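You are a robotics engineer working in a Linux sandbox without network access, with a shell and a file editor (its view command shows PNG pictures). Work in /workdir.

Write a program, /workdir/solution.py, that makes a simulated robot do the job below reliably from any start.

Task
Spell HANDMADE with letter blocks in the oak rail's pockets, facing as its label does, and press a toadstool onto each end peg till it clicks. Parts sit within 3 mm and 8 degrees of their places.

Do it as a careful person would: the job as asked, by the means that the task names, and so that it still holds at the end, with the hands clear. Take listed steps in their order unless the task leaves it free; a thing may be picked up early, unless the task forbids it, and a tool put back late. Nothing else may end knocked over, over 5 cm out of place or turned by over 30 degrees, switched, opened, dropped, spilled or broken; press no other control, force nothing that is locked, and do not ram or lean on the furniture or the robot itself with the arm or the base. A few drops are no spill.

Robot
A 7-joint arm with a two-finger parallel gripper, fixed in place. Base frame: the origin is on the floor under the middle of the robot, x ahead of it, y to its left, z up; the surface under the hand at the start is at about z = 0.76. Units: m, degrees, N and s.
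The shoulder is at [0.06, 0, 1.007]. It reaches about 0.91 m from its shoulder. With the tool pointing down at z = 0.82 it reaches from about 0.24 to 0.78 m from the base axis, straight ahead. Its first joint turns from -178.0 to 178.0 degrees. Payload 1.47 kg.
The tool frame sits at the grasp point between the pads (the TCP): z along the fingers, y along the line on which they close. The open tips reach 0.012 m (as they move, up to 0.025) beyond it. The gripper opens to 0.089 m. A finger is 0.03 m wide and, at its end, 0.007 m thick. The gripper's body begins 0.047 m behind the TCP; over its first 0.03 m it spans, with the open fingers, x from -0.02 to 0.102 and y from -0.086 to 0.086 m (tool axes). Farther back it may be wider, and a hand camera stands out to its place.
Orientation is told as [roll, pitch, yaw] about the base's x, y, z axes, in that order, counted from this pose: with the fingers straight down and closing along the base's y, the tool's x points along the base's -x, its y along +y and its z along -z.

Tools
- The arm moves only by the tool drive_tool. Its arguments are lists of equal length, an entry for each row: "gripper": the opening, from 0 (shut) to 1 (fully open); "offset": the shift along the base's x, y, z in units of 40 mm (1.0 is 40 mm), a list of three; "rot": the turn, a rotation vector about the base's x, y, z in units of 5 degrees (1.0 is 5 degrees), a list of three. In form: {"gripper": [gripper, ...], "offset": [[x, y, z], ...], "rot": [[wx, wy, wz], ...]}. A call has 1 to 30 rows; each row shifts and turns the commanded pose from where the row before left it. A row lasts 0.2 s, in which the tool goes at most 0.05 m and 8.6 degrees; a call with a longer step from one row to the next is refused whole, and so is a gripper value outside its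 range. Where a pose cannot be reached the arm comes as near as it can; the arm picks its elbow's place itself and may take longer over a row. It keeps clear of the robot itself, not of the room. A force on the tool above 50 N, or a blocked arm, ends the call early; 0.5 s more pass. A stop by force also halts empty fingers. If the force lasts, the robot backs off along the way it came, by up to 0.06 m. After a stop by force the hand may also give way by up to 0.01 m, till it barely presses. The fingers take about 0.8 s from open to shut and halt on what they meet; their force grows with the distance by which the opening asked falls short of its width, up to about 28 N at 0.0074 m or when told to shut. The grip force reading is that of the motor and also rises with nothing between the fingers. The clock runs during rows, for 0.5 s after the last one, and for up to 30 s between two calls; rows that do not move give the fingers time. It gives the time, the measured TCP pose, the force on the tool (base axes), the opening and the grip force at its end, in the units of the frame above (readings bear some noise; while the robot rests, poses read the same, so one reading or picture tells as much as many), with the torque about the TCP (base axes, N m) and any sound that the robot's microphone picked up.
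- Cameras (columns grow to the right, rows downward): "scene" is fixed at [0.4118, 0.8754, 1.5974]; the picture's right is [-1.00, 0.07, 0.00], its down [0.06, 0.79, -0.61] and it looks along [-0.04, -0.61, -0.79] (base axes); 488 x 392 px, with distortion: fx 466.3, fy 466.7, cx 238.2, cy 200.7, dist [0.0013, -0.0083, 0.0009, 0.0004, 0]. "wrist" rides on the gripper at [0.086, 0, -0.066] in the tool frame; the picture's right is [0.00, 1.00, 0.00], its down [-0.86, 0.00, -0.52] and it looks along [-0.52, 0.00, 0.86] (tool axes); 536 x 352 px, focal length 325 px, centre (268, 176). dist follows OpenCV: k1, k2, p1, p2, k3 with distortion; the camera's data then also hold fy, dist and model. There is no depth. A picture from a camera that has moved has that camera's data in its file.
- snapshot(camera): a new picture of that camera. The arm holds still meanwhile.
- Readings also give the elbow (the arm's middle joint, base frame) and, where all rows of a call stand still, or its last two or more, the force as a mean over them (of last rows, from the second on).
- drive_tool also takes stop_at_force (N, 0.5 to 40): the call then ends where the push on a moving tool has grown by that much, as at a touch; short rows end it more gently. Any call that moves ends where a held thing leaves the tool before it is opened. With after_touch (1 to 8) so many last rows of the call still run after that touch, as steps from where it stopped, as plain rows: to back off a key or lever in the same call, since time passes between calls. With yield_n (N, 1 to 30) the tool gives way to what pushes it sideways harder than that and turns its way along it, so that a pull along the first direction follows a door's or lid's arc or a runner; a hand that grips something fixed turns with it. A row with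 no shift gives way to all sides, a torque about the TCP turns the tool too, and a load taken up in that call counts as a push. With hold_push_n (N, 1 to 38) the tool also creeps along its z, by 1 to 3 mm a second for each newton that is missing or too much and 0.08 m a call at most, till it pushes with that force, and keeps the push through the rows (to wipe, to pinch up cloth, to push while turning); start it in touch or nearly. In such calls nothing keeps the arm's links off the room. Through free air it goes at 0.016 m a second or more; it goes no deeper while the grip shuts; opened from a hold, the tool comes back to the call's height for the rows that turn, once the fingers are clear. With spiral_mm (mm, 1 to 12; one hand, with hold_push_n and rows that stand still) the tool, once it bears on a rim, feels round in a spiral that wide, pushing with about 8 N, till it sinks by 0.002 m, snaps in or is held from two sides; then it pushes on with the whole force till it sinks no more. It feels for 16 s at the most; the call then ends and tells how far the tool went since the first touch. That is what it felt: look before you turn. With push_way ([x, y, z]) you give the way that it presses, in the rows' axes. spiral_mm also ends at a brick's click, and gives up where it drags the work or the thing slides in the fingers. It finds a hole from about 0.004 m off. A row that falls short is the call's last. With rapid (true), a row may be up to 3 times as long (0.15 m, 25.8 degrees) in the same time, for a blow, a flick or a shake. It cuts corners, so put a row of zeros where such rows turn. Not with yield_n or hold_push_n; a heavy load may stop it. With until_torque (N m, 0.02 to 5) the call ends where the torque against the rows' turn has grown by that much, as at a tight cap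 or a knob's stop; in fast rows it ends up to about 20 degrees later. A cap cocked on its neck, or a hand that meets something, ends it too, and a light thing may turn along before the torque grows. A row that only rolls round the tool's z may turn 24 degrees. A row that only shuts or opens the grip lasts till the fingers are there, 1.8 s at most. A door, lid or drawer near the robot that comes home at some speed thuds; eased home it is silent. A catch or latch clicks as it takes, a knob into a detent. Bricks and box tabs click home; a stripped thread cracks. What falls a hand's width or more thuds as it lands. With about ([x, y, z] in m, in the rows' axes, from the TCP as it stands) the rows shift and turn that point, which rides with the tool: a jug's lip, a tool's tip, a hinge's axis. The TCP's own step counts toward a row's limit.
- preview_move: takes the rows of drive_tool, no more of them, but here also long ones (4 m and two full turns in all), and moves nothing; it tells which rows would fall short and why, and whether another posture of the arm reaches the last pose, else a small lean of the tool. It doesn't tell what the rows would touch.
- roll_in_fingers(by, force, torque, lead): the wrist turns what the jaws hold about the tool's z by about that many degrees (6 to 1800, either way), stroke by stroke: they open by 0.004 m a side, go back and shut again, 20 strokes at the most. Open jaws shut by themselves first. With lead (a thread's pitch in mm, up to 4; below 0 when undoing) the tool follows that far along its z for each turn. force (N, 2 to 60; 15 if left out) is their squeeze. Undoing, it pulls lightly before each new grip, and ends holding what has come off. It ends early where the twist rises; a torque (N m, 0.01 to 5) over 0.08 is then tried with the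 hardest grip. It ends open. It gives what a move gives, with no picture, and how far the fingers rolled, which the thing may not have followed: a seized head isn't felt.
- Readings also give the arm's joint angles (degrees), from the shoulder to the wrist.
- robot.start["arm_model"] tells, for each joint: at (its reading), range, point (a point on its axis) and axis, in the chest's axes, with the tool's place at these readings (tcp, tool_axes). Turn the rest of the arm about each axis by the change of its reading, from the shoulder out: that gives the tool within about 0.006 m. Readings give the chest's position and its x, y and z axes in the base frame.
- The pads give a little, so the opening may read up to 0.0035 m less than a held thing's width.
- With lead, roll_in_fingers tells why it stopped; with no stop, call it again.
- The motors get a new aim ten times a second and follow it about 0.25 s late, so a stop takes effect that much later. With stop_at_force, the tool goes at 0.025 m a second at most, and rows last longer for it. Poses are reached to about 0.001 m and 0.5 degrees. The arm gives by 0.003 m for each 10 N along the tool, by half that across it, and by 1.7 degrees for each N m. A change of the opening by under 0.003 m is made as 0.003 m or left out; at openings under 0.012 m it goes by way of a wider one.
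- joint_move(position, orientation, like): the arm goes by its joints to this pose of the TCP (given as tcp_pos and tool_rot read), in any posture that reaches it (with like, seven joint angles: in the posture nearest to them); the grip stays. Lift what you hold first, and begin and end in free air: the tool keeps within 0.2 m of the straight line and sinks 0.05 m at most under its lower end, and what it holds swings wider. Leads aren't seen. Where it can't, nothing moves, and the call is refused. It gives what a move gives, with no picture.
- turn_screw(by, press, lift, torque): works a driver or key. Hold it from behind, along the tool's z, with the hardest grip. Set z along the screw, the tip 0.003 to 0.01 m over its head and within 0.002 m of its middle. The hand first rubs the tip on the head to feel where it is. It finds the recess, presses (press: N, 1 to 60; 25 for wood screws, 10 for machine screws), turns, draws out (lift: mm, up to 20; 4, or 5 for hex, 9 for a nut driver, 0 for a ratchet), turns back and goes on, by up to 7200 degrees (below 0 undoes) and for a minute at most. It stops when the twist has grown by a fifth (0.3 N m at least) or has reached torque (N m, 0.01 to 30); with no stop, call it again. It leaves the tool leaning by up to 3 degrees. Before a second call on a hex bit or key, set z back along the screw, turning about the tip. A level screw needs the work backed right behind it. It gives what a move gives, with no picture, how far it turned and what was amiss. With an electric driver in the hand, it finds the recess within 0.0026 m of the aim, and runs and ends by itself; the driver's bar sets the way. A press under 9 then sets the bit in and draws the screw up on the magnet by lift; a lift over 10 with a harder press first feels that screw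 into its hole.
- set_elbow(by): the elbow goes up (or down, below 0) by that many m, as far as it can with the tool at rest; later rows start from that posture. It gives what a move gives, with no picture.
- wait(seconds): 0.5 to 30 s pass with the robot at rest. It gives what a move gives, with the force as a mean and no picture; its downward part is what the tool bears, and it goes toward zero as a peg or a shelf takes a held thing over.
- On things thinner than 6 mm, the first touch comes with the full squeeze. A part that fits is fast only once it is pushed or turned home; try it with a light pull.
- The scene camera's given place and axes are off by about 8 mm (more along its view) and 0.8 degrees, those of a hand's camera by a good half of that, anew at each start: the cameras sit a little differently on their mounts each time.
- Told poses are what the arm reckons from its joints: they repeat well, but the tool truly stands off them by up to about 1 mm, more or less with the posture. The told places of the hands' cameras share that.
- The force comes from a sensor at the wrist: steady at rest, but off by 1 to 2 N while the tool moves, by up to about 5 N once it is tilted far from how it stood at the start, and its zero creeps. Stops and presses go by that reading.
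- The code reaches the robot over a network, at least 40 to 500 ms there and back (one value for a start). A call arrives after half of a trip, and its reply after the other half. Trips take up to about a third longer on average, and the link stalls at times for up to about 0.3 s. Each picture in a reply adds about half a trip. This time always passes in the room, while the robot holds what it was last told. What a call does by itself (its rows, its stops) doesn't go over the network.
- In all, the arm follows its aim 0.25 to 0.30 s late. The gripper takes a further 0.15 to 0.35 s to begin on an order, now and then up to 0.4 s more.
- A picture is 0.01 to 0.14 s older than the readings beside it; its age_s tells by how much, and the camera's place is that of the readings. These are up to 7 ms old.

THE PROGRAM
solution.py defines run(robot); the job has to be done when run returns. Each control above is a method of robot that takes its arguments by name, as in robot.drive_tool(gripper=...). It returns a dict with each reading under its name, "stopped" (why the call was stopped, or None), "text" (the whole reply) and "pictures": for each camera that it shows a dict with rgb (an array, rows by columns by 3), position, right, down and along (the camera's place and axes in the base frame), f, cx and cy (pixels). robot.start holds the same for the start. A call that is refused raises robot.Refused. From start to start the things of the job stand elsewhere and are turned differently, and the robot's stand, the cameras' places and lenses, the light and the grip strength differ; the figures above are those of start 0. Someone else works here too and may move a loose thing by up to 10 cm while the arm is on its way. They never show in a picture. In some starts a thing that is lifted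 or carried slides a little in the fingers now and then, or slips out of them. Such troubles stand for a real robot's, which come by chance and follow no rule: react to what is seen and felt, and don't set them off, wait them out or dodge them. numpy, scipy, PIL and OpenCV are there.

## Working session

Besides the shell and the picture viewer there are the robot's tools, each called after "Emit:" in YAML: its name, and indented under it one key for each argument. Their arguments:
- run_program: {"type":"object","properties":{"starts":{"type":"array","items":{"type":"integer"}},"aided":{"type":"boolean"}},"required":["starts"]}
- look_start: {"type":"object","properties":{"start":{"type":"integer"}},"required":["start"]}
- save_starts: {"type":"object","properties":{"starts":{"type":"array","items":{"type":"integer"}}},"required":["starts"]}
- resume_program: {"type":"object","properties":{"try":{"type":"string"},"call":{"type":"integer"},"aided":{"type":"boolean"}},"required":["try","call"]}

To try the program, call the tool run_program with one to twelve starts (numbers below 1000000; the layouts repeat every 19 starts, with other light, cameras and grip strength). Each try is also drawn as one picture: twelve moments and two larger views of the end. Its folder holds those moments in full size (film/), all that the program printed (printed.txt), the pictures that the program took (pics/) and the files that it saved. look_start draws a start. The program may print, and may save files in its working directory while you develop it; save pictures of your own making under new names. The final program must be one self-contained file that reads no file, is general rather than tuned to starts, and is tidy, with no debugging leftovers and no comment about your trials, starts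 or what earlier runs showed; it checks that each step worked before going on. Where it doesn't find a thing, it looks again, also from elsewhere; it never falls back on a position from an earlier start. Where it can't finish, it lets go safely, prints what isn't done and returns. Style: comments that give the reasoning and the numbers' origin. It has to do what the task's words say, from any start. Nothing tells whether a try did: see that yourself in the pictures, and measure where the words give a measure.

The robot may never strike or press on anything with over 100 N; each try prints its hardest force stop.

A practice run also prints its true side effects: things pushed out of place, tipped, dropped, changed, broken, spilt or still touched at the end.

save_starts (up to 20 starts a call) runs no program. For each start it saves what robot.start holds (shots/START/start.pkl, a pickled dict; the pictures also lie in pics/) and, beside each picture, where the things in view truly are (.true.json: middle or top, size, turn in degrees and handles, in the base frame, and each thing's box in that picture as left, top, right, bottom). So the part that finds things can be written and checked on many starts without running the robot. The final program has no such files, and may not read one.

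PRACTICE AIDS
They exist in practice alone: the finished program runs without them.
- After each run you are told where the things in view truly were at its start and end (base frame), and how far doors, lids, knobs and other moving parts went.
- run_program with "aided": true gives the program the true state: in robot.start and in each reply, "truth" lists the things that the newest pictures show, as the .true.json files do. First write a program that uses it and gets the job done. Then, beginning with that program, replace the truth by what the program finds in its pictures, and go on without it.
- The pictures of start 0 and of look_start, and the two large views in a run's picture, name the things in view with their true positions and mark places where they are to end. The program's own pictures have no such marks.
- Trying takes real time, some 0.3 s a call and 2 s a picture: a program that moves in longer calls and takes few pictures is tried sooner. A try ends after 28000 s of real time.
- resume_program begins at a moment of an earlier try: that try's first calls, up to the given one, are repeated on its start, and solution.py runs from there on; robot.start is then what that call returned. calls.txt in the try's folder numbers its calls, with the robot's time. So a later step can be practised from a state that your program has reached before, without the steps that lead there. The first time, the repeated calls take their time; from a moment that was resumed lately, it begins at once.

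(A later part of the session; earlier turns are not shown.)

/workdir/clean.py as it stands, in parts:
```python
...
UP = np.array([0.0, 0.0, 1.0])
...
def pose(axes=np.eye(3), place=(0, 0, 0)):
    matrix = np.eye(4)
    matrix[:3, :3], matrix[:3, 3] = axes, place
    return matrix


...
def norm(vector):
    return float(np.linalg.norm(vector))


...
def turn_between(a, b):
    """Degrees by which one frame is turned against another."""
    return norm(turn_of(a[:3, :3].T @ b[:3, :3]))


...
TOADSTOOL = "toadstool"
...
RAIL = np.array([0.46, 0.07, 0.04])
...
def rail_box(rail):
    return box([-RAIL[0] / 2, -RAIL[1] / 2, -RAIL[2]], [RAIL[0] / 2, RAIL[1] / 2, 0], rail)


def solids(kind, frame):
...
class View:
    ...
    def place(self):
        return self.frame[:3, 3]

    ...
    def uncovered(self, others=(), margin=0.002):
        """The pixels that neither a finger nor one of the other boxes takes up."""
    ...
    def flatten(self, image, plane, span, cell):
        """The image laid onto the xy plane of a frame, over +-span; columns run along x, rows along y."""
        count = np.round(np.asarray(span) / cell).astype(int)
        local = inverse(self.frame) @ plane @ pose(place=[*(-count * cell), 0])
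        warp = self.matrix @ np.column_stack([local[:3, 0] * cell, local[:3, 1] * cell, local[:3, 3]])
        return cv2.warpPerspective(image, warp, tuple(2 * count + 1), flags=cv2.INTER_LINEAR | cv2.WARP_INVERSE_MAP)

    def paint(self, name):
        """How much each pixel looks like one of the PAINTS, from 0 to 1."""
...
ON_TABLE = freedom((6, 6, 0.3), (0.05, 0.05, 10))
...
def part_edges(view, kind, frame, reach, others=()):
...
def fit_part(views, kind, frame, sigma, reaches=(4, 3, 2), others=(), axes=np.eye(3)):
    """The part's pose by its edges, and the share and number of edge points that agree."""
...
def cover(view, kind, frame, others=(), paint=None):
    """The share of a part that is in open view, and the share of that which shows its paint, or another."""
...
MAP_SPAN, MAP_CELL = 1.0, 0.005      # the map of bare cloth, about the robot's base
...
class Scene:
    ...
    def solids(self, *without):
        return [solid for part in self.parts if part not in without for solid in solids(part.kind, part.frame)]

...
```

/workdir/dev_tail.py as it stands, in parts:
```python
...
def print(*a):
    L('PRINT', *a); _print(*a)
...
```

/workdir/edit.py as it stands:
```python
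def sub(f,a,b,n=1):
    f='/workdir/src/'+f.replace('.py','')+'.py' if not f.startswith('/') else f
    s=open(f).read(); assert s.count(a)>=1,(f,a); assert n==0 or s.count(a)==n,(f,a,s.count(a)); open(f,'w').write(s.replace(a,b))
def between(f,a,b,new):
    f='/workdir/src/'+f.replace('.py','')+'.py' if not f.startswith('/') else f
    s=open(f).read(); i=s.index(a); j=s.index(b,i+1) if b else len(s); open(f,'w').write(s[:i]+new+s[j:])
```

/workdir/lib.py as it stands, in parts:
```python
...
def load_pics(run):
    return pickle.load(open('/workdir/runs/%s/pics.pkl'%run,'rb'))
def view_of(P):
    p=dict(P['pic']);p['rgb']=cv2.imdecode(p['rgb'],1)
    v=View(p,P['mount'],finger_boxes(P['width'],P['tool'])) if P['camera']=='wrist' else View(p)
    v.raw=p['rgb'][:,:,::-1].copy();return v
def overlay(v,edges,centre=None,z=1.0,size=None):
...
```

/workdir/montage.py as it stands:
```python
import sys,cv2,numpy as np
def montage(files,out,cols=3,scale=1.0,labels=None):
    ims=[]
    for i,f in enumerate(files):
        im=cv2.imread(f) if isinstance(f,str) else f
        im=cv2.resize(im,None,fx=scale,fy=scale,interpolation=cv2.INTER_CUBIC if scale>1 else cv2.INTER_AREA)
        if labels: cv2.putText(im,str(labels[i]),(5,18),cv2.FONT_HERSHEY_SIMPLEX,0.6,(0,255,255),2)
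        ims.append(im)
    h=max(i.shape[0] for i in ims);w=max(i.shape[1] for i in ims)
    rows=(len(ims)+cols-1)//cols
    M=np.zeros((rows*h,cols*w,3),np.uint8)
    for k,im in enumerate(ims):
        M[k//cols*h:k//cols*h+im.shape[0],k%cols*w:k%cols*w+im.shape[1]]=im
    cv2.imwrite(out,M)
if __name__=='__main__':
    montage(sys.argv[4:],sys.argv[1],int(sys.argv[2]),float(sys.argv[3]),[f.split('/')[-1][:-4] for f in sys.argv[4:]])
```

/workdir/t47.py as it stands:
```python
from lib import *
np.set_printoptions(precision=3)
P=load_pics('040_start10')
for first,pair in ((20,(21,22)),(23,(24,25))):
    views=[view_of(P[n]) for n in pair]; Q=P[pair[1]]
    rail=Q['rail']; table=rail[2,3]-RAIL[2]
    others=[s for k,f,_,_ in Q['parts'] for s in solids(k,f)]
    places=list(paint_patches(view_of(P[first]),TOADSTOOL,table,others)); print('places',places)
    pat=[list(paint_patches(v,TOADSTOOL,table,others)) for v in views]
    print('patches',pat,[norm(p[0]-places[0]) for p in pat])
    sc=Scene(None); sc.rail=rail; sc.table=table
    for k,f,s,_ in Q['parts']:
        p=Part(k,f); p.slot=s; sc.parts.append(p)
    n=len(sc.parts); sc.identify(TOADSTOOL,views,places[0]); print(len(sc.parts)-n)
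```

```bash
cd /workdir && python3 - <<'E'
from edit import sub
sub('f_scene', '''        seen = [(view, p) for view, p in zip(views, patches) if p is not None and norm(p - place) < 0.06]
''', '''        # A part on the rail is 50 mm over the patches' level, so each picture may put it that far off.
        seen = [(view, p) for view, p in zip(views, patches) if p is not None and norm(p - place) < 0.1]
''')
E
python3 t47.py; grep -n "PICK\|PRINT\|DROP\|IDENT\|GONE" runs/040_start5/log.txt | cut -c1-200 | head -70
```

```text
places [array([0.551, 0.185, 0.779])]
patches [[array([0.563, 0.186, 0.779])], [array([0.542, 0.246, 0.779])]] [0.012498805681533831, 0.06189508020804509]
1
places [array([0.523, 0.212, 0.78 ])]
patches [[array([0.575, 0.175, 0.78 ])], [array([0.55 , 0.235, 0.78 ])]] [0.06323830101507971, 0.03459465974843869]
1
53: PICK toadstool [-128.5 -100.1  -16.5][-0.   0.  44.3] lean 0->0 w 0.038 0.054 tilt 0->0 goal [-203.    -0.    23.5][  -0.   -0. -160.] 8 cpu 13
63:DROP toadstool row 12 of 21
64:PRINT toadstool: it slipped out of the fingers
81:    IDENTIFIED toadstool None [-183.9  -99.2  -20.1][180.    1.7   0. ] err [0.6 1.3 0.5] yaw -43/166 tilt 180/180
82: PICK toadstool [-183.9  -99.2  -20.1][180.    1.7   0. ] lean 40->60 w 0.022 0.038 tilt 180->80 goal [438.9 -45.7 -21.1][-91.9   6.1  91.2] None cpu 19
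86:PRINT toadstool: things aren't as they were last seen
100:    IDENTIFIED toadstool None [-184.1  -99.2  -20.5][ 83.7 159.3  -0. ] err [0.6 1.3 0.1] yaw 80/166 tilt 180/180
101: PICK toadstool [-184.1  -99.2  -20.5][ 83.7 159.3  -0. ] lean 65->35 w 0.022 0.038 tilt 180->80 goal [352.  -83.5 -21.2][  81.4  -70.2 -126.4] None cpu 24
127: PICK toadstool [357.4  15.1 -15.8][-0.  -0.  44.5] lean 0->0 w 0.038 0.054 tilt 0->0 goal [-203.     0.    23.5][  0.   0. -80.] 8 cpu 27
137:DROP toadstool row 9 of 30
138:PRINT toadstool: it slipped out of the fingers
152:    IDENTIFIED toadstool None [211.4  63.  -18.5][114.1  44.    5.1] err [-0.1  1.3  0.7] yaw -10/-175 tilt 122/123
153: PICK toadstool [211.4  63.  -18.5][114.1  44.    5.1] lean 35->7 w 0.022 0.038 tilt 122->80 goal [339.5  37.  -21.9][  64.1  -72.5 -104.7] None cpu 31
179: PICK toadstool [340.1  35.5 -21.2][ 71.9 -83.1 -97.3] lean 40->52 w 0.038 0.054 tilt 92->0 goal [340.6  36.5 -16.2][  0.   0. 180.] None cpu 34
187:PRINT toadstool: the fingers didn't close on it as they should
190: PICK toadstool [341.4  34.  -21.1][ 70.3 -85.7 -99.3] lean 35->57 w 0.038 0.054 tilt 92->0 goal [408.6   0.3 -16.2][  0.   0. 180.] None cpu 36
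198:PRINT toadstool: the fingers didn't close on it as they should
201: PICK toadstool [341.5  34.1 -21.2][ 71.3 -84.1 -98.1] lean 25->67 w 0.038 0.054 tilt 92->0 goal [422.7  61.9 -16.2][  0.   0. 180.] None cpu 37
227: PICK toadstool [354.9 -81.6 -21.9][  69.6  -64.8 -136.7] lean 35->34 w 0.038 0.054 tilt 69->0 goal [364.4 -66.4 -16.2][0. 0. 0.] None cpu 40
253: PICK toadstool [364.4 -67.1 -16.1][-0. -0. -0.] lean 0->0 w 0.038 0.054 tilt 0->0 goal [203.    0.   23.5][  -0.   -0. -140.] 9 cpu 42
263:DROP toadstool row 3 of 19
264:PRINT toadstool: it slipped out of the fingers
278:    IDENTIFIED toadstool None [386.5 -23.5 -20.3][ 52.9 172.   -0. ] err [0.6 1.2 0.4] yaw 102/-84 tilt 180/180
279: PICK toadstool [386.5 -23.5 -20.3][ 52.9 172.   -0. ] lean 45->55 w 0.022 0.038 tilt 180->80 goal [382.3 -30.4 -21.3][-87.9 -14.3  80.4] None cpu 48
305: PICK toadstool [377.  -29.4 -21.2][-98.4 -17.2  76.3] lean 40->50 w 0.038 0.054 tilt 90->0 goal [362.8 -19.1 -16.2][0. 0. 0.] None cpu 52
331: PICK toadstool [362.4 -19.8 -16.2][-0.  0.  0.] lean 0->0 w 0.038 0.054 tilt 0->0 goal [203.    0.   23.5][  0.   0. -80.] 9 cpu 55
341:DROP toadstool row 6 of 13
342:PRINT toadstool: it slipped out of the fingers
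349: PICK toadstool [284.8  40.7 -16.3][-0.   0.  44.3] lean 0->0 w 0.038 0.054 tilt 0->0 goal [203.    0.   23.5][  0.   0. 180.] 9 cpu 57
353:PRINT toadstool: things aren't as they were last seen
367:    IDENTIFIED toadstool None [291.4  38.7 -22.2][  35.1  -91.8 -137.7] err [-0.1  1.1  0.4] yaw 159/-148 tilt 71/71
368: PICK toadstool [291.4  38.7 -22.2][  35.1  -91.8 -137.7] lean 40->31 w 0.038 0.054 tilt 71->0 goal [340.6  14.5 -16.2][0. 0. 0.] None cpu 61
372:    GONE toadstool None [423.7  62.4 -16.1][ -0.  -0. 180.]
373:PRINT toadstool: things aren't as they were last seen
388:    IDENTIFIED toadstool None [291.6  38.6 -22.1][-11.6 -79.4 -93.2] err [-0.1  1.   0.6] yaw -179/-148 tilt 70/71
390: PICK toadstool [291.6  38.6 -22.1][-11.6 -79.4 -93.2] lean 30->40 w 0.038 0.054 tilt 70->0 goal [340.8  14.5 -16.2][  0.   0. 180.] None cpu 65
394:PRINT toadstool: things aren't as they were last seen
408:    IDENTIFIED toadstool None [291.5  38.6 -22. ][  29.2  -90.5 -133.7] err [-0.1  1.   0.7] yaw 161/-148 tilt 70/71
409: PICK toadstool [291.5  38.6 -22. ][  29.2  -90.5 -133.7] lean 35->35 w 0.038 0.054 tilt 70->0 goal [340.7  14.5 -16.2][  0.   0. 180.] None cpu 69
417:    GONE toadstool None [291.4  38.8 -21.9][  28.8  -90.8 -134. ]
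418:PRINT toadstool: the fingers didn't close on it as they should
433:    IDENTIFIED toadstool None [286.2  33.6 -22. ][  46.8  -86.5 -137.6] err [0.6 1.2 0.6] yaw 163/-173 tilt 71/72
434: PICK toadstool [286.2  33.6 -22. ][  46.8  -86.5 -137.6] lean 0->0 w 0.022 0.038 tilt 71->71 goal [337.6  15.9 -21.7][  60.8  -63.9 -114.8] None cpu 74
460: PICK toadstool [339.8  16.1 -21.9][  55.5  -56.6 -118.4] lean 30->34 w 0.038 0.054 tilt 64->0 goal [339.3  15.1 -16.2][0. 0. 0.] None cpu 77
486: PICK toadstool [337.1  19.2 -16.2][-0.  0.  0.] lean 0->0 w 0.038 0.054 tilt 0->0 goal [-203.     0.    23.5][0. 0. 0.] 8 cpu 79
520: PICK toadstool [423.8  62.3 -16.2][ 0.  -0.  44.4] lean 0->0 w 0.038 0.054 tilt 0->0 goal [203.    0.   23.5][  0.   0. 140.] 9 cpu 81
```

```bash
cd /workdir && grep -n "PICK\|PRINT\|DROP\|IDENT\|GONE" runs/040_start4/log.txt | cut -c1-200 | head -70; grep -n "PICK\|PRINT\|DROP\|IDENT\|GONE" runs/040_start9/log.txt | cut -c1-200 | head -70
```

```text
53: PICK toadstool [-243.2 -158.9  -16.5][-0.  -0.  46.1] lean 0->0 w 0.038 0.054 tilt 0->0 goal [-203.    -0.    23.5][  0.   0. 160.] 8 cpu 14
63:DROP toadstool row 3 of 17
64:PRINT toadstool: it slipped out of the fingers
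78:    IDENTIFIED toadstool None [-305.4 -151.2  -21. ][-133.1 -121.2    0. ] err [ 1.2 -0.   0. ] yaw 39/130 tilt 180/180
79: PICK toadstool [-305.4 -151.2  -21. ][-133.1 -121.2    0. ] lean 45->55 w 0.022 0.038 tilt 180->80 goal [-375.5  -70.2  -21.5][ 34.7 -73.   25.6] None cpu 20
83:PRINT toadstool: things aren't as they were last seen
97:    IDENTIFIED toadstool None [-305.2 -151.2  -20.5][-173.3   48.7    0. ] err [ 1.4 -0.2  0.6] yaw -77/130 tilt 180/180
98: PICK toadstool [-305.2 -151.2  -20.5][-173.3   48.7    0. ] lean 45->55 w 0.022 0.038 tilt 180->80 goal [-404.   -68.8  -21.5][ 81.7 -19.7 -55.4] None cpu 25
107:PRINT toadstool: it slipped out of the fingers
121:    IDENTIFIED toadstool None [-325.7 -161.4  -22.2][20.2 81.2 96.9] err [ 0.7 -0.5 -0.1] yaw 81/65 tilt 72/72
122: PICK toadstool [-325.7 -161.4  -22.2][20.2 81.2 96.9] lean 35->37 w 0.038 0.054 tilt 72->0 goal [-344.5  -20.3  -16.5][  0.   0. 150.] None cpu 28
148: PICK toadstool [-343.7  -21.1  -16.2][  0.  -0. 150.] lean 0->0 w 0.038 0.054 tilt 0->0 goal [-203.    -0.    23.5][  -0.   -0. -160.] 8 cpu 31
182: PICK toadstool [ 136.  -142.7  -16.4][-0.   0.  46.1] lean 0->0 w 0.038 0.054 tilt 0->0 goal [203.    0.   23.5][  0.   0. -40.] 9 cpu 34
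192:DROP toadstool row 5 of 12
193:PRINT toadstool: it slipped out of the fingers
207:    IDENTIFIED toadstool None [115.6 -88.7 -17.2][139.4 -84.8 -20.9] err [ 0.5 -0.4  0.9] yaw -110/55 tilt 159/159
208: PICK toadstool [115.6 -88.7 -17.2][139.4 -84.8 -20.9] lean 35->44 w 0.022 0.038 tilt 159->80 goal [367.8 -57.3 -21.5][  52.1  -85.1 -111.9] None cpu 37
213:PRINT toadstool: things aren't as they were last seen
229:    IDENTIFIED toadstool None [115.8 -88.7 -17.4][166.5 -26.1 -28.9] err [ 0.4 -0.5  0.8] yaw -66/55 tilt 159/159
230: PICK toadstool [115.8 -88.7 -17.4][166.5 -26.1 -28.9] lean 25->54 w 0.022 0.038 tilt 159->80 goal [368.  -57.1 -21.6][-91.4  67.2 135.1] None cpu 41
235:PRINT toadstool: things aren't as they were last seen
254:    IDENTIFIED toadstool None [116.1 -88.4 -17.5][170.8  -2.8 -29.9] err [ 0.6 -0.3  0.5] yaw -49/55 tilt 159/159
255: PICK toadstool [116.1 -88.4 -17.5][170.8  -2.8 -29.9] lean 15->64 w 0.022 0.038 tilt 159->80 goal [393.3 -25.8 -21.4][-93.6  51.9 125.8] None cpu 45
282: PICK toadstool [391.2 -23.7 -21.5][-102.3   55.8  119. ] lean 45->43 w 0.038 0.054 tilt 88->0 goal [366.4 -54.9 -16.5][  0.   0. 180.] None cpu 48
309: PICK toadstool [370.3 -56.1 -15.6][  0.   0. 180.] lean 0->0 w 0.038 0.054 tilt 0->0 goal [203.    0.   23.5][  0.   0. -80.] 9 cpu 50
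319:DROP toadstool row 5 of 15
320:PRINT toadstool: it slipped out of the fingers
327:PRINT toadstool: no grasp was found
334:PRINT toadstool: no grasp was found
341:PRINT toadstool: no grasp was found
53: PICK toadstool [-278.7    7.9  -16.5][ 0.  -0.  44.6] lean 0->0 w 0.038 0.054 tilt 0->0 goal [-203.     0.    23.5][ 0.  0. 60.] 8 cpu 13
85: PICK toadstool [328.7 -78.  -16.8][-0.   0.  44.6] lean 0->0 w 0.038 0.054 tilt 0->0 goal [203.    0.   23.5][  0.   0. 120.] 9 cpu 16
96:DROP toadstool row 5 of 11
97:PRINT toadstool: it slipped out of the fingers
113:    IDENTIFIED toadstool None [250.1  35.2 -20.2][179.8   7.2   0. ] err [ 1.5 -0.8  0.6] yaw -40/-28 tilt 180/180
114: PICK toadstool [250.1  35.2 -20.2][179.8   7.2   0. ] lean 45->55 w 0.022 0.038 tilt 180->80 goal [408.2 -35.2 -21.1][-17.9 -79.8 -37.5] None cpu 22
118:PRINT toadstool: things aren't as they were last seen
132:    IDENTIFIED toadstool None [250.1  35.2 -20.1][-174.2  -45.5    0. ] err [ 1.5 -0.8  0.7] yaw -15/-28 tilt 180/180
133: PICK toadstool [250.1  35.2 -20.1][-174.2  -45.5    0. ] lean 40->60 w 0.022 0.038 tilt 180->80 goal [431.3  -2.4 -21.2][-17.9 -79.8 -37.5] None cpu 28
159: PICK toadstool [431.7   4.8 -20.9][-19.9 -86.9 -36.3] lean 40->47 w 0.038 0.054 tilt 87->0 goal [429.4   1.5 -16. ][  -0.   -0. -180.] None cpu 31
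185: PICK toadstool [426.2   1.1 -16. ][  -0.    0. -180.] lean 0->0 w 0.038 0.054 tilt 0->0 goal [203.    0.   23.5][  0.   0. -80.] 9 cpu 33
195:DROP toadstool row 4 of 14
196:PRINT toadstool: it slipped out of the fingers
202:    GONE E None [307.2  17.8 -14.9][  -0.1    0.  -106.3]
211:    IDENTIFIED toadstool None [472.9  71.4 -21.4][-24.7 -71.7 -72.9] err [ 1.  -0.9  0.2] yaw -157/-28 tilt 70/71
224:    IDENTIFIED E None [273.8  30.5 -28.2][ 56.1 -86.7 -86.6] err [ 2.1 -0.8  0.3] yaw -159/-159 tilt 90/90
225: PICK toadstool [472.8  69.1 -21.4][-24.9 -71.6 -73.2] lean 25->45 w 0.038 0.054 tilt 70->0 goal [471.5  67.2 -16. ][  0.   0. 180.] None cpu 39
251: PICK toadstool [472.2  67.3 -16. ][ -0.  -0. 180.] lean 0->0 w 0.038 0.054 tilt 0->0 goal [203.    0.   23.5][  0.   0. 140.] 9 cpu 40
```

```bash
cd /workdir && sed -n '82,86p;179,200p;349,353p;368,373p;390,394p;409,418p' runs/040_start5/log.txt | cut -c1-230; echo; sed -n '79,83p;98,107p;208,213p;230,235p' runs/040_start4/log.txt | cut -c1-230; echo;  sed -n '114,118p' runs/040_start9/log.txt | cut -c1-230
```

```text
 PICK toadstool [-183.9  -99.2  -20.1][180.    1.7   0. ] lean 40->60 w 0.022 0.038 tilt 180->80 goal [438.9 -45.7 -21.1][-91.9   6.1  91.2] None cpu 19
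    go t=98.5 n=21  tcp [ 77.2 520.3 864.8] F [0.4, -0.9, 0.0] w 0.038 J [ 33 -30  -2]  
  PIC 19 wrist
    railfit [ 0.7 -0.1 -0.2][0.  0.  0.1] share 0.97 n 382 cross 0.94 n 90 worth 349
PRINT toadstool: things aren't as they were last seen
 PICK toadstool [340.1  35.5 -21.2][ 71.9 -83.1 -97.3] lean 40->52 w 0.038 0.054 tilt 92->0 goal [340.6  36.5 -16.2][  0.   0. 180.] None cpu 34
    go t=223.9 n=28  tcp [542.3 247.1 844.7] F [0.0, -0.3, 0.3] w 0.0536 J [  3 -41 -48]  
  PIC 38 wrist
    railfit [-0.3 -0.2  0.3][0.  0.  0.1] share 1.00 n 8 cross 1.00 n 5 worth 8
    go t=228.3 n=16 {'stop_at_force': 3.5} tcp [556.3 212.1 801.4] F [0.0, -0.6, 1.5] w 0.0536 J [ -1 -45 -49]  stopped in row 16: the force on the tool changed by as much as was asked; the commanded pose now lies on the r
    go t=229.6 n=3  tcp [537.3 250.2 851.6] F [0.0, -0.5, 0.3] w 0.0536 J [  2 -42 -51]  
  PIC 39 wrist
    railfit [-0.1  0.2  0.2][ 0.   0.  -0.1] share 1.00 n 11 cross 1.00 n 8 worth 11
PRINT toadstool: the fingers didn't close on it as they should
 PUT_BACK
FILL 8 toadstool cpu 35
 PICK toadstool [341.4  34.  -21.1][ 70.3 -85.7 -99.3] lean 35->57 w 0.038 0.054 tilt 92->0 goal [408.6   0.3 -16.2][  0.   0. 180.] None cpu 36
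    go t=232.9 n=5  tcp [547.1 241.6 845. ] F [0.1, -0.4, 0.6] w 0.0536 J [  2 -36 -50]  
  PIC 40 wrist
    railfit [ 0.1 -1.   0.3][ 0.   0.  -0.1] share 1.00 n 5 cross 1.00 n 3 worth 5
    go t=237.1 n=16 {'stop_at_force': 3.5} tcp [556.2 210.1 800.5] F [-0.1, -0.5, 1.0] w 0.0536 J [  0 -41 -51]  stopped in row 15: the force on the tool changed by as much as was asked; the commanded pose now lies on the r
    go t=238.3 n=3  tcp [540.8 245.  853.5] F [0.1, -0.6, 0.0] w 0.0536 J [  3 -38 -53]  
  PIC 41 wrist
    railfit [-0.1 -0.4  0.3][0.  0.  0.1] share 1.00 n 10 cross 1.00 n 8 worth 10
PRINT toadstool: the fingers didn't close on it as they should
 PUT_BACK
FILL 9 toadstool cpu 37
 PICK toadstool [284.8  40.7 -16.3][-0.   0.  44.3] lean 0->0 w 0.038 0.054 tilt 0->0 goal [203.    0.   23.5][  0.   0. 180.] 9 cpu 57
    go t=422.2 n=7  tcp [524.7 241.8 860.7] F [0.1, -0.1, 0.0] w 0.0541 J [ -10    4 -145]  
  PIC 70 wrist
    railfit [0.1 2.5 0.3][ 0.   0.  -0.5] share 0.89 n 19 cross 0.82 n 11 worth 13
PRINT toadstool: things aren't as they were last seen
 PICK toadstool [291.4  38.7 -22.2][  35.1  -91.8 -137.7] lean 40->31 w 0.038 0.054 tilt 71->0 goal [340.6  14.5 -16.2][0. 0. 0.] None cpu 61
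    go t=444.1 n=25  tcp [541.8 285.4 843.3] F [0.1, -1.1, 0.0] w 0.0541 J [-11 -13 -35]  
  PIC 74 wrist
    railfit [-0.3 -0.1  0.6][ 0.   0.  -0.1] share 0.95 n 44 cross 1.00 n 17 worth 38
    GONE toadstool None [423.7  62.4 -16.1][ -0.  -0. 180.]
PRINT toadstool: things aren't as they were last seen
 PICK toadstool [291.6  38.6 -22.1][-11.6 -79.4 -93.2] lean 30->40 w 0.038 0.054 tilt 70->0 goal [340.8  14.5 -16.2][  0.   0. 180.] None cpu 65
    go t=467.9 n=24  tcp [539.3 274.6 849.2] F [0.1, -0.7, 0.3] w 0.0541 J [  3 -19 -30]  
  PIC 78 wrist
    railfit [-0.4 -0.6  0.7][0.  0.  0.4] share 0.95 n 43 cross 1.00 n 16 worth 37
PRINT toadstool: things aren't as they were last seen
 PICK toadstool [291.5  38.6 -22. ][  29.2  -90.5 -133.7] lean 35->35 w 0.038 0.054 tilt 70->0 goal [340.7  14.5 -16.2][  0.   0. 180.] None cpu 69
    go t=487.2 n=7  tcp [541.1 279.9 845.4] F [0.1, -0.7, 0.6] w 0.0541 J [-14 -10 144]  
  PIC 82 wrist
    railfit [-0.7  0.7  0.5][ 0.   0.  -0.2] share 0.83 n 46 cross 1.00 n 17 worth 22
    go t=491.1 n=15 {'stop_at_force': 3.5} tcp [532.  247.9 799.4] F [-0.1, -0.6, 1.4] w 0.0541 J [-14 -11 145]  stopped in row 15: the force on the tool changed by as much as was asked; the commanded pose now lies on the r
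    go t=492.4 n=3  tcp [542.9 284.  852.5] F [0.2, -0.9, 0.6] w 0.0541 J [-14 -10 143]  
  PIC 83 wrist
    railfit [-0.7 -0.   0.4][ 0.  0. -0.] share 0.90 n 51 cross 1.00 n 19 worth 36
    GONE toadstool None [291.4  38.8 -21.9][  28.8  -90.8 -134. ]
PRINT toadstool: the fingers didn't close on it as they should

 PICK toadstool [-305.4 -151.2  -21. ][-133.1 -121.2    0. ] lean 45->55 w 0.022 0.038 tilt 180->80 goal [-375.5  -70.2  -21.5][ 34.7 -73.   25.6] None cpu 20
    go t=91.0 n=13  tcp [154.3 498.6 859.3] F [0.1, -0.1, -0.4] w 0.0381 J [-10  31  29]  
  PIC 18 wrist
    railfit [0. 0. 0.][0. 0. 0.] share 0.00 n 0 cross 0.00 n 0 worth 0
PRINT toadstool: things aren't as they were last seen
 PICK toadstool [-305.2 -151.2  -20.5][-173.3   48.7    0. ] lean 45->55 w 0.022 0.038 tilt 180->80 goal [-404.   -68.8  -21.5][ 81.7 -19.7 -55.4] None cpu 25
    go t=119.8 n=30  tcp [ 45.8 478.4 860. ] F [-0.2, 0.1, -0.2] w 0.0381 J [  9 -44 -41]  
  PIC 22 wrist
    railfit [-0.9  0.1 -0.1][ 0.   0.  -0.1] share 0.85 n 194 cross 0.65 n 52 worth 107
    go t=124.5 n=15 {'stop_at_force': 3.5} tcp [ 91.8 471.8 814.5] F [-0.5, -0.2, -0.3] w 0.0381 J [  7 -48 -38]  
    go t=126.2 n=1  tcp [ 91.  472.4 815.4] F [-0.4, 0.2, 1.7] w 0.0224 J [  7 -48 -38]  
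  PIC 23 wrist
    held toadstool slid [-3.8  0.1 -3.1] [ 0.   0.2 -0. ] share 0.60 err [ 0.9 -0.2  1.2] yaw -78/130 tilt 180/178
    go t=128.9 n=8  tcp [ 91.7 471.7 908.7] F [-0.5, -0.1, -0.3] w 0.0 J [  9 -44 -47] held [-303.9 -150.8   77.4][173.1 -48.5  -0.3] stopped in row 8: the held thing left the tool; the commanded pose is now the measured one heard
PRINT toadstool: it slipped out of the fingers
 PICK toadstool [115.6 -88.7 -17.2][139.4 -84.8 -20.9] lean 35->44 w 0.022 0.038 tilt 159->80 goal [367.8 -57.3 -21.5][  52.1  -85.1 -111.9] None cpu 37
    go t=264.2 n=30  tcp [407.8 230.7 888. ] F [-0.3, -0.2, -0.6] w 0.0384 J [  5 -48 -60]  
    go t=265.5 n=3  tcp [406.8 231.3 872.9] F [-0.6, -0.1, -0.3] w 0.0384 J [  5 -52 -64]  
  PIC 42 wrist
    railfit [-0.3  0.5 -0. ][ 0.   0.  -0.3] share 0.91 n 162 cross 1.00 n 30 worth 117
PRINT toadstool: things aren't as they were last seen
 PICK toadstool [115.8 -88.7 -17.4][166.5 -26.1 -28.9] lean 25->54 w 0.022 0.038 tilt 159->80 goal [368.  -57.1 -21.6][-91.4  67.2 135.1] None cpu 41
    go t=300.7 n=30  tcp [418.4 222.9 887.8] F [-0.3, 0.0, -0.4] w 0.0384 J [  3 -35 -76]  
    go t=302.0 n=3  tcp [417.4 224.1 879.8] F [-0.1, -0.1, -0.5] w 0.0384 J [  3 -37 -81]  
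  PIC 47 wrist
    railfit [-0.2  0.2 -0.1][ 0.   0.  -0.2] share 0.97 n 151 cross 1.00 n 28 worth 139
PRINT toadstool: things aren't as they were last seen

 PICK toadstool [250.1  35.2 -20.2][179.8   7.2   0. ] lean 45->55 w 0.022 0.038 tilt 180->80 goal [408.2 -35.2 -21.1][-17.9 -79.8 -37.5] None cpu 22
    go t=142.7 n=11  tcp [525.2 206.  860.4] F [2.1, 2.8, 0.8] w 0.0377 J [32 21 52]  
  PIC 24 wrist
    railfit [-0.9  0.  -0.3][ 0.   0.  -0.1] share 0.87 n 356 cross 0.78 n 86 worth 236
PRINT toadstool: things aren't as they were last seen
```

```bash
cd /workdir && cat > t48.py <<'E'
from lib import *
from montage import montage
ims=[];labels=[]
for run,n in [('040_start5',19),('040_start4',18),('040_start4',42),('040_start4',47),('040_start9',24),('040_start5',78),('040_start5',38),('040_start5',82),('040_start4',23)]:
    P=load_pics(run)[n]; v=view_of(P)
    ts=[(k,f) for k,f,s,h in P['parts'] if k==TOADSTOOL]
    k,f=min(ts,key=lambda t:norm(t[1][:3,3]-P['tool'][:3,3]))
    others=[rail_box(P['rail'])]+[s for k2,f2,_,_ in P['parts'] if f2 is not f for s in solids(k2,f2)]
    shown,painted=cover(v,k,f,others)
    fr,share,count=fit_part([v],k,f,ON_TABLE,(6,4,3,2),others)
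    print(run,n,'shown %.2f painted %.2f share %.2f n %d'%(shown,painted,share,count),'moved',(fr-f)[:3,3]*1000,'turn %.1f'%turn_between(fr,f))
    ims.append(overlay(v,part_edges(v,k,fr,2,others)));labels.append(run[4:]+' '+str(n))
montage(ims,'v/a.png',3,1.0,labels)
E
python3 t48.py
```

```text
040_start5 19 shown 0.00 painted 0.00 share 0.96 n 22 moved [-0.79  1.79 -0.01] turn 0.0
040_start4 18 shown 0.00 painted 0.00 share 1.00 n 19 moved [-1.49 -0.58  0.01] turn 0.0
040_start4 42 shown 0.39 painted 0.86 share 0.85 n 67 moved [-0.14  0.27 -0.12] turn 0.2
040_start4 47 shown 0.48 painted 0.89 share 0.87 n 73 moved [-0.41  0.45 -0.03] turn 1.0
040_start9 24 shown 0.29 painted 0.87 share 0.83 n 55 moved [ 0.31 -0.47 -0.15] turn 0.0
040_start5 78 shown 1.00 painted 0.63 share 0.51 n 47 moved [-0.12 -0.91 -0.12] turn 5.8
040_start5 38 shown 1.00 painted 0.70 share 0.74 n 69 moved [ 0.6  -1.58  0.03] turn 4.4
040_start5 82 shown 1.00 painted 0.85 share 0.95 n 116 moved [0.07 0.2  0.05] turn 0.4
040_start4 23 shown 1.00 painted 0.61 share 0.68 n 99 moved [-1.61  0.37  1.12] turn 0.0
```

View /workdir/v/a.png

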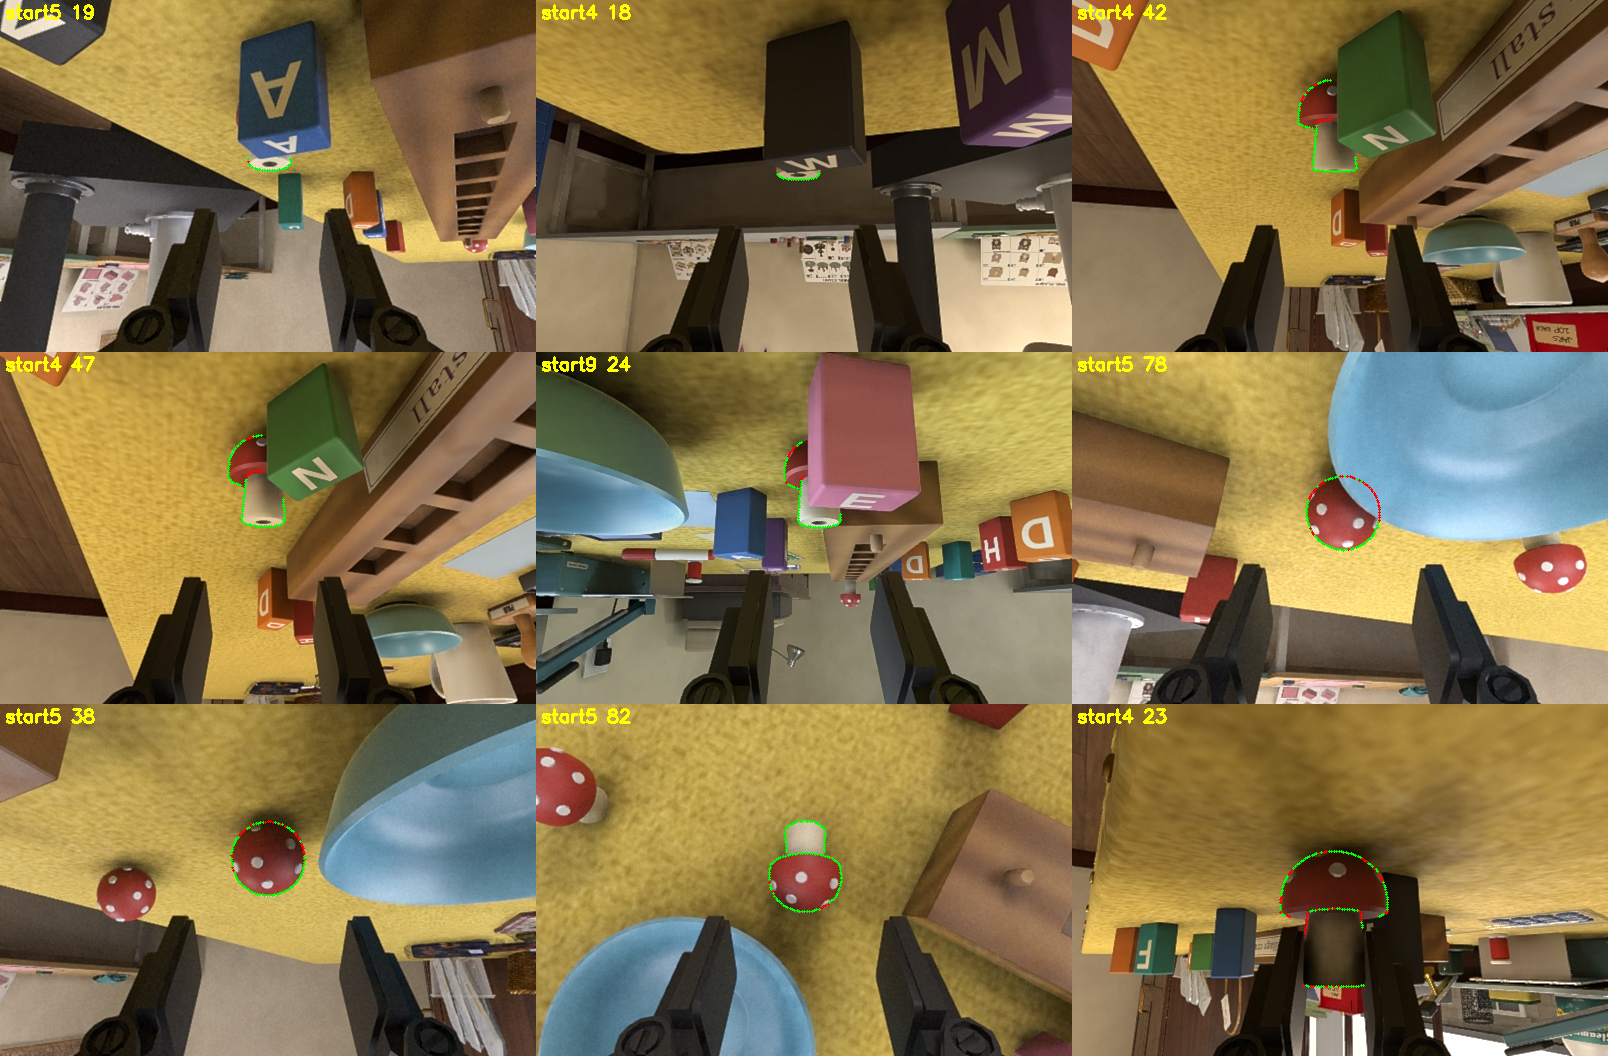

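```bash
cd /workdir && cat > t49.py <<'E'
from lib import *
from montage import montage
ims=[]
for run in ('040_start5','040_start4','032_start1003','032_start1009'):
    P=load_pics(run); cloth=np.zeros((401,401),bool)
    rail=P[16]['rail']; table=rail[2,3]-RAIL[2]; mount=P[16]['mount']
    for Q in P[2:17]:
        if Q['camera']!='wrist': continue
        Q=dict(Q,mount=mount); view=view_of(Q)
        bare = view.paint("cloth") * view.uncovered()
        ahead = view.flatten(bare, pose(place=UP * table), [MAP_SPAN] * 2, MAP_CELL) > 0.5
        cells = np.arange(len(ahead)) * MAP_CELL - MAP_SPAN
        cloth |= ahead & (np.hypot(cells - view.place[0], cells[:, None] - view.place[1]) < 0.45)
    gap=cv2.distanceTransform(cloth.astype(np.uint8),cv2.DIST_L2,5)*MAP_CELL
    im=cv2.applyColorMap(np.clip(gap/0.12*255,0,255).astype(np.uint8),cv2.COLORMAP_JET); im[~cloth]=0
    for r in (0.34,0.62): cv2.circle(im,(212,200),int(r/MAP_CELL),(255,255,255),1)
    ims.append(cv2.resize(im[170:400,150:380][::-1],None,fx=2,fy=2,interpolation=cv2.INTER_NEAREST))
montage(ims,'v/a.png',4,1.0,[0,1,2,3])
E
python3 t49.py
```

```text
Traceback (most recent call last):
  File "/workdir/t49.py", line 5, in <module>
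    P=load_pics(run); cloth=np.zeros((401,401),bool)
  File "/workdir/lib.py", line 11, in load_pics
    return pickle.load(open('/workdir/runs/%s/pics.pkl'%run,'rb'))
                       ~~~~^^^^^^^^^^^^^^^^^^^^^^^^^^^^^^^^^^^^^^
FileNotFoundError: [Errno 2] No such file or directory: '/workdir/runs/032_start1003/pics.pkl'
```

View /workdir/v/a.png

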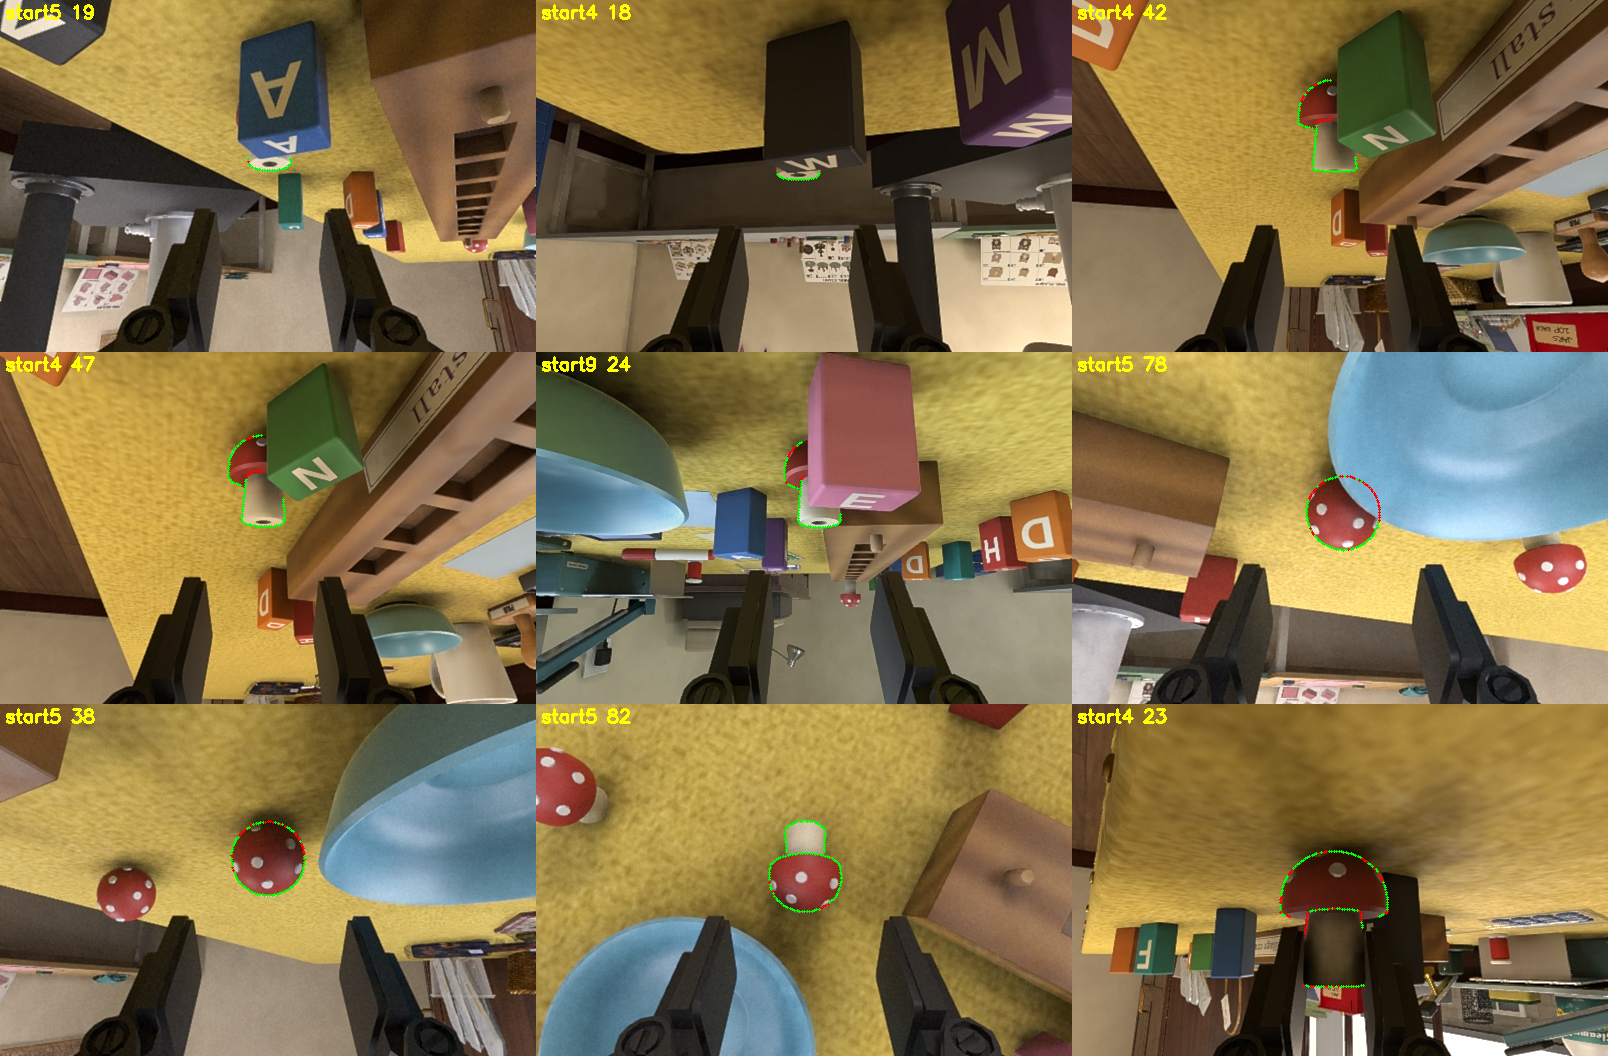

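```bash
cd /workdir && sed -i "s/'032_start1003','032_start1009'/'040_start9','040_start13'/" t49.py && python3 t49.py
```

```text
(no output)
```

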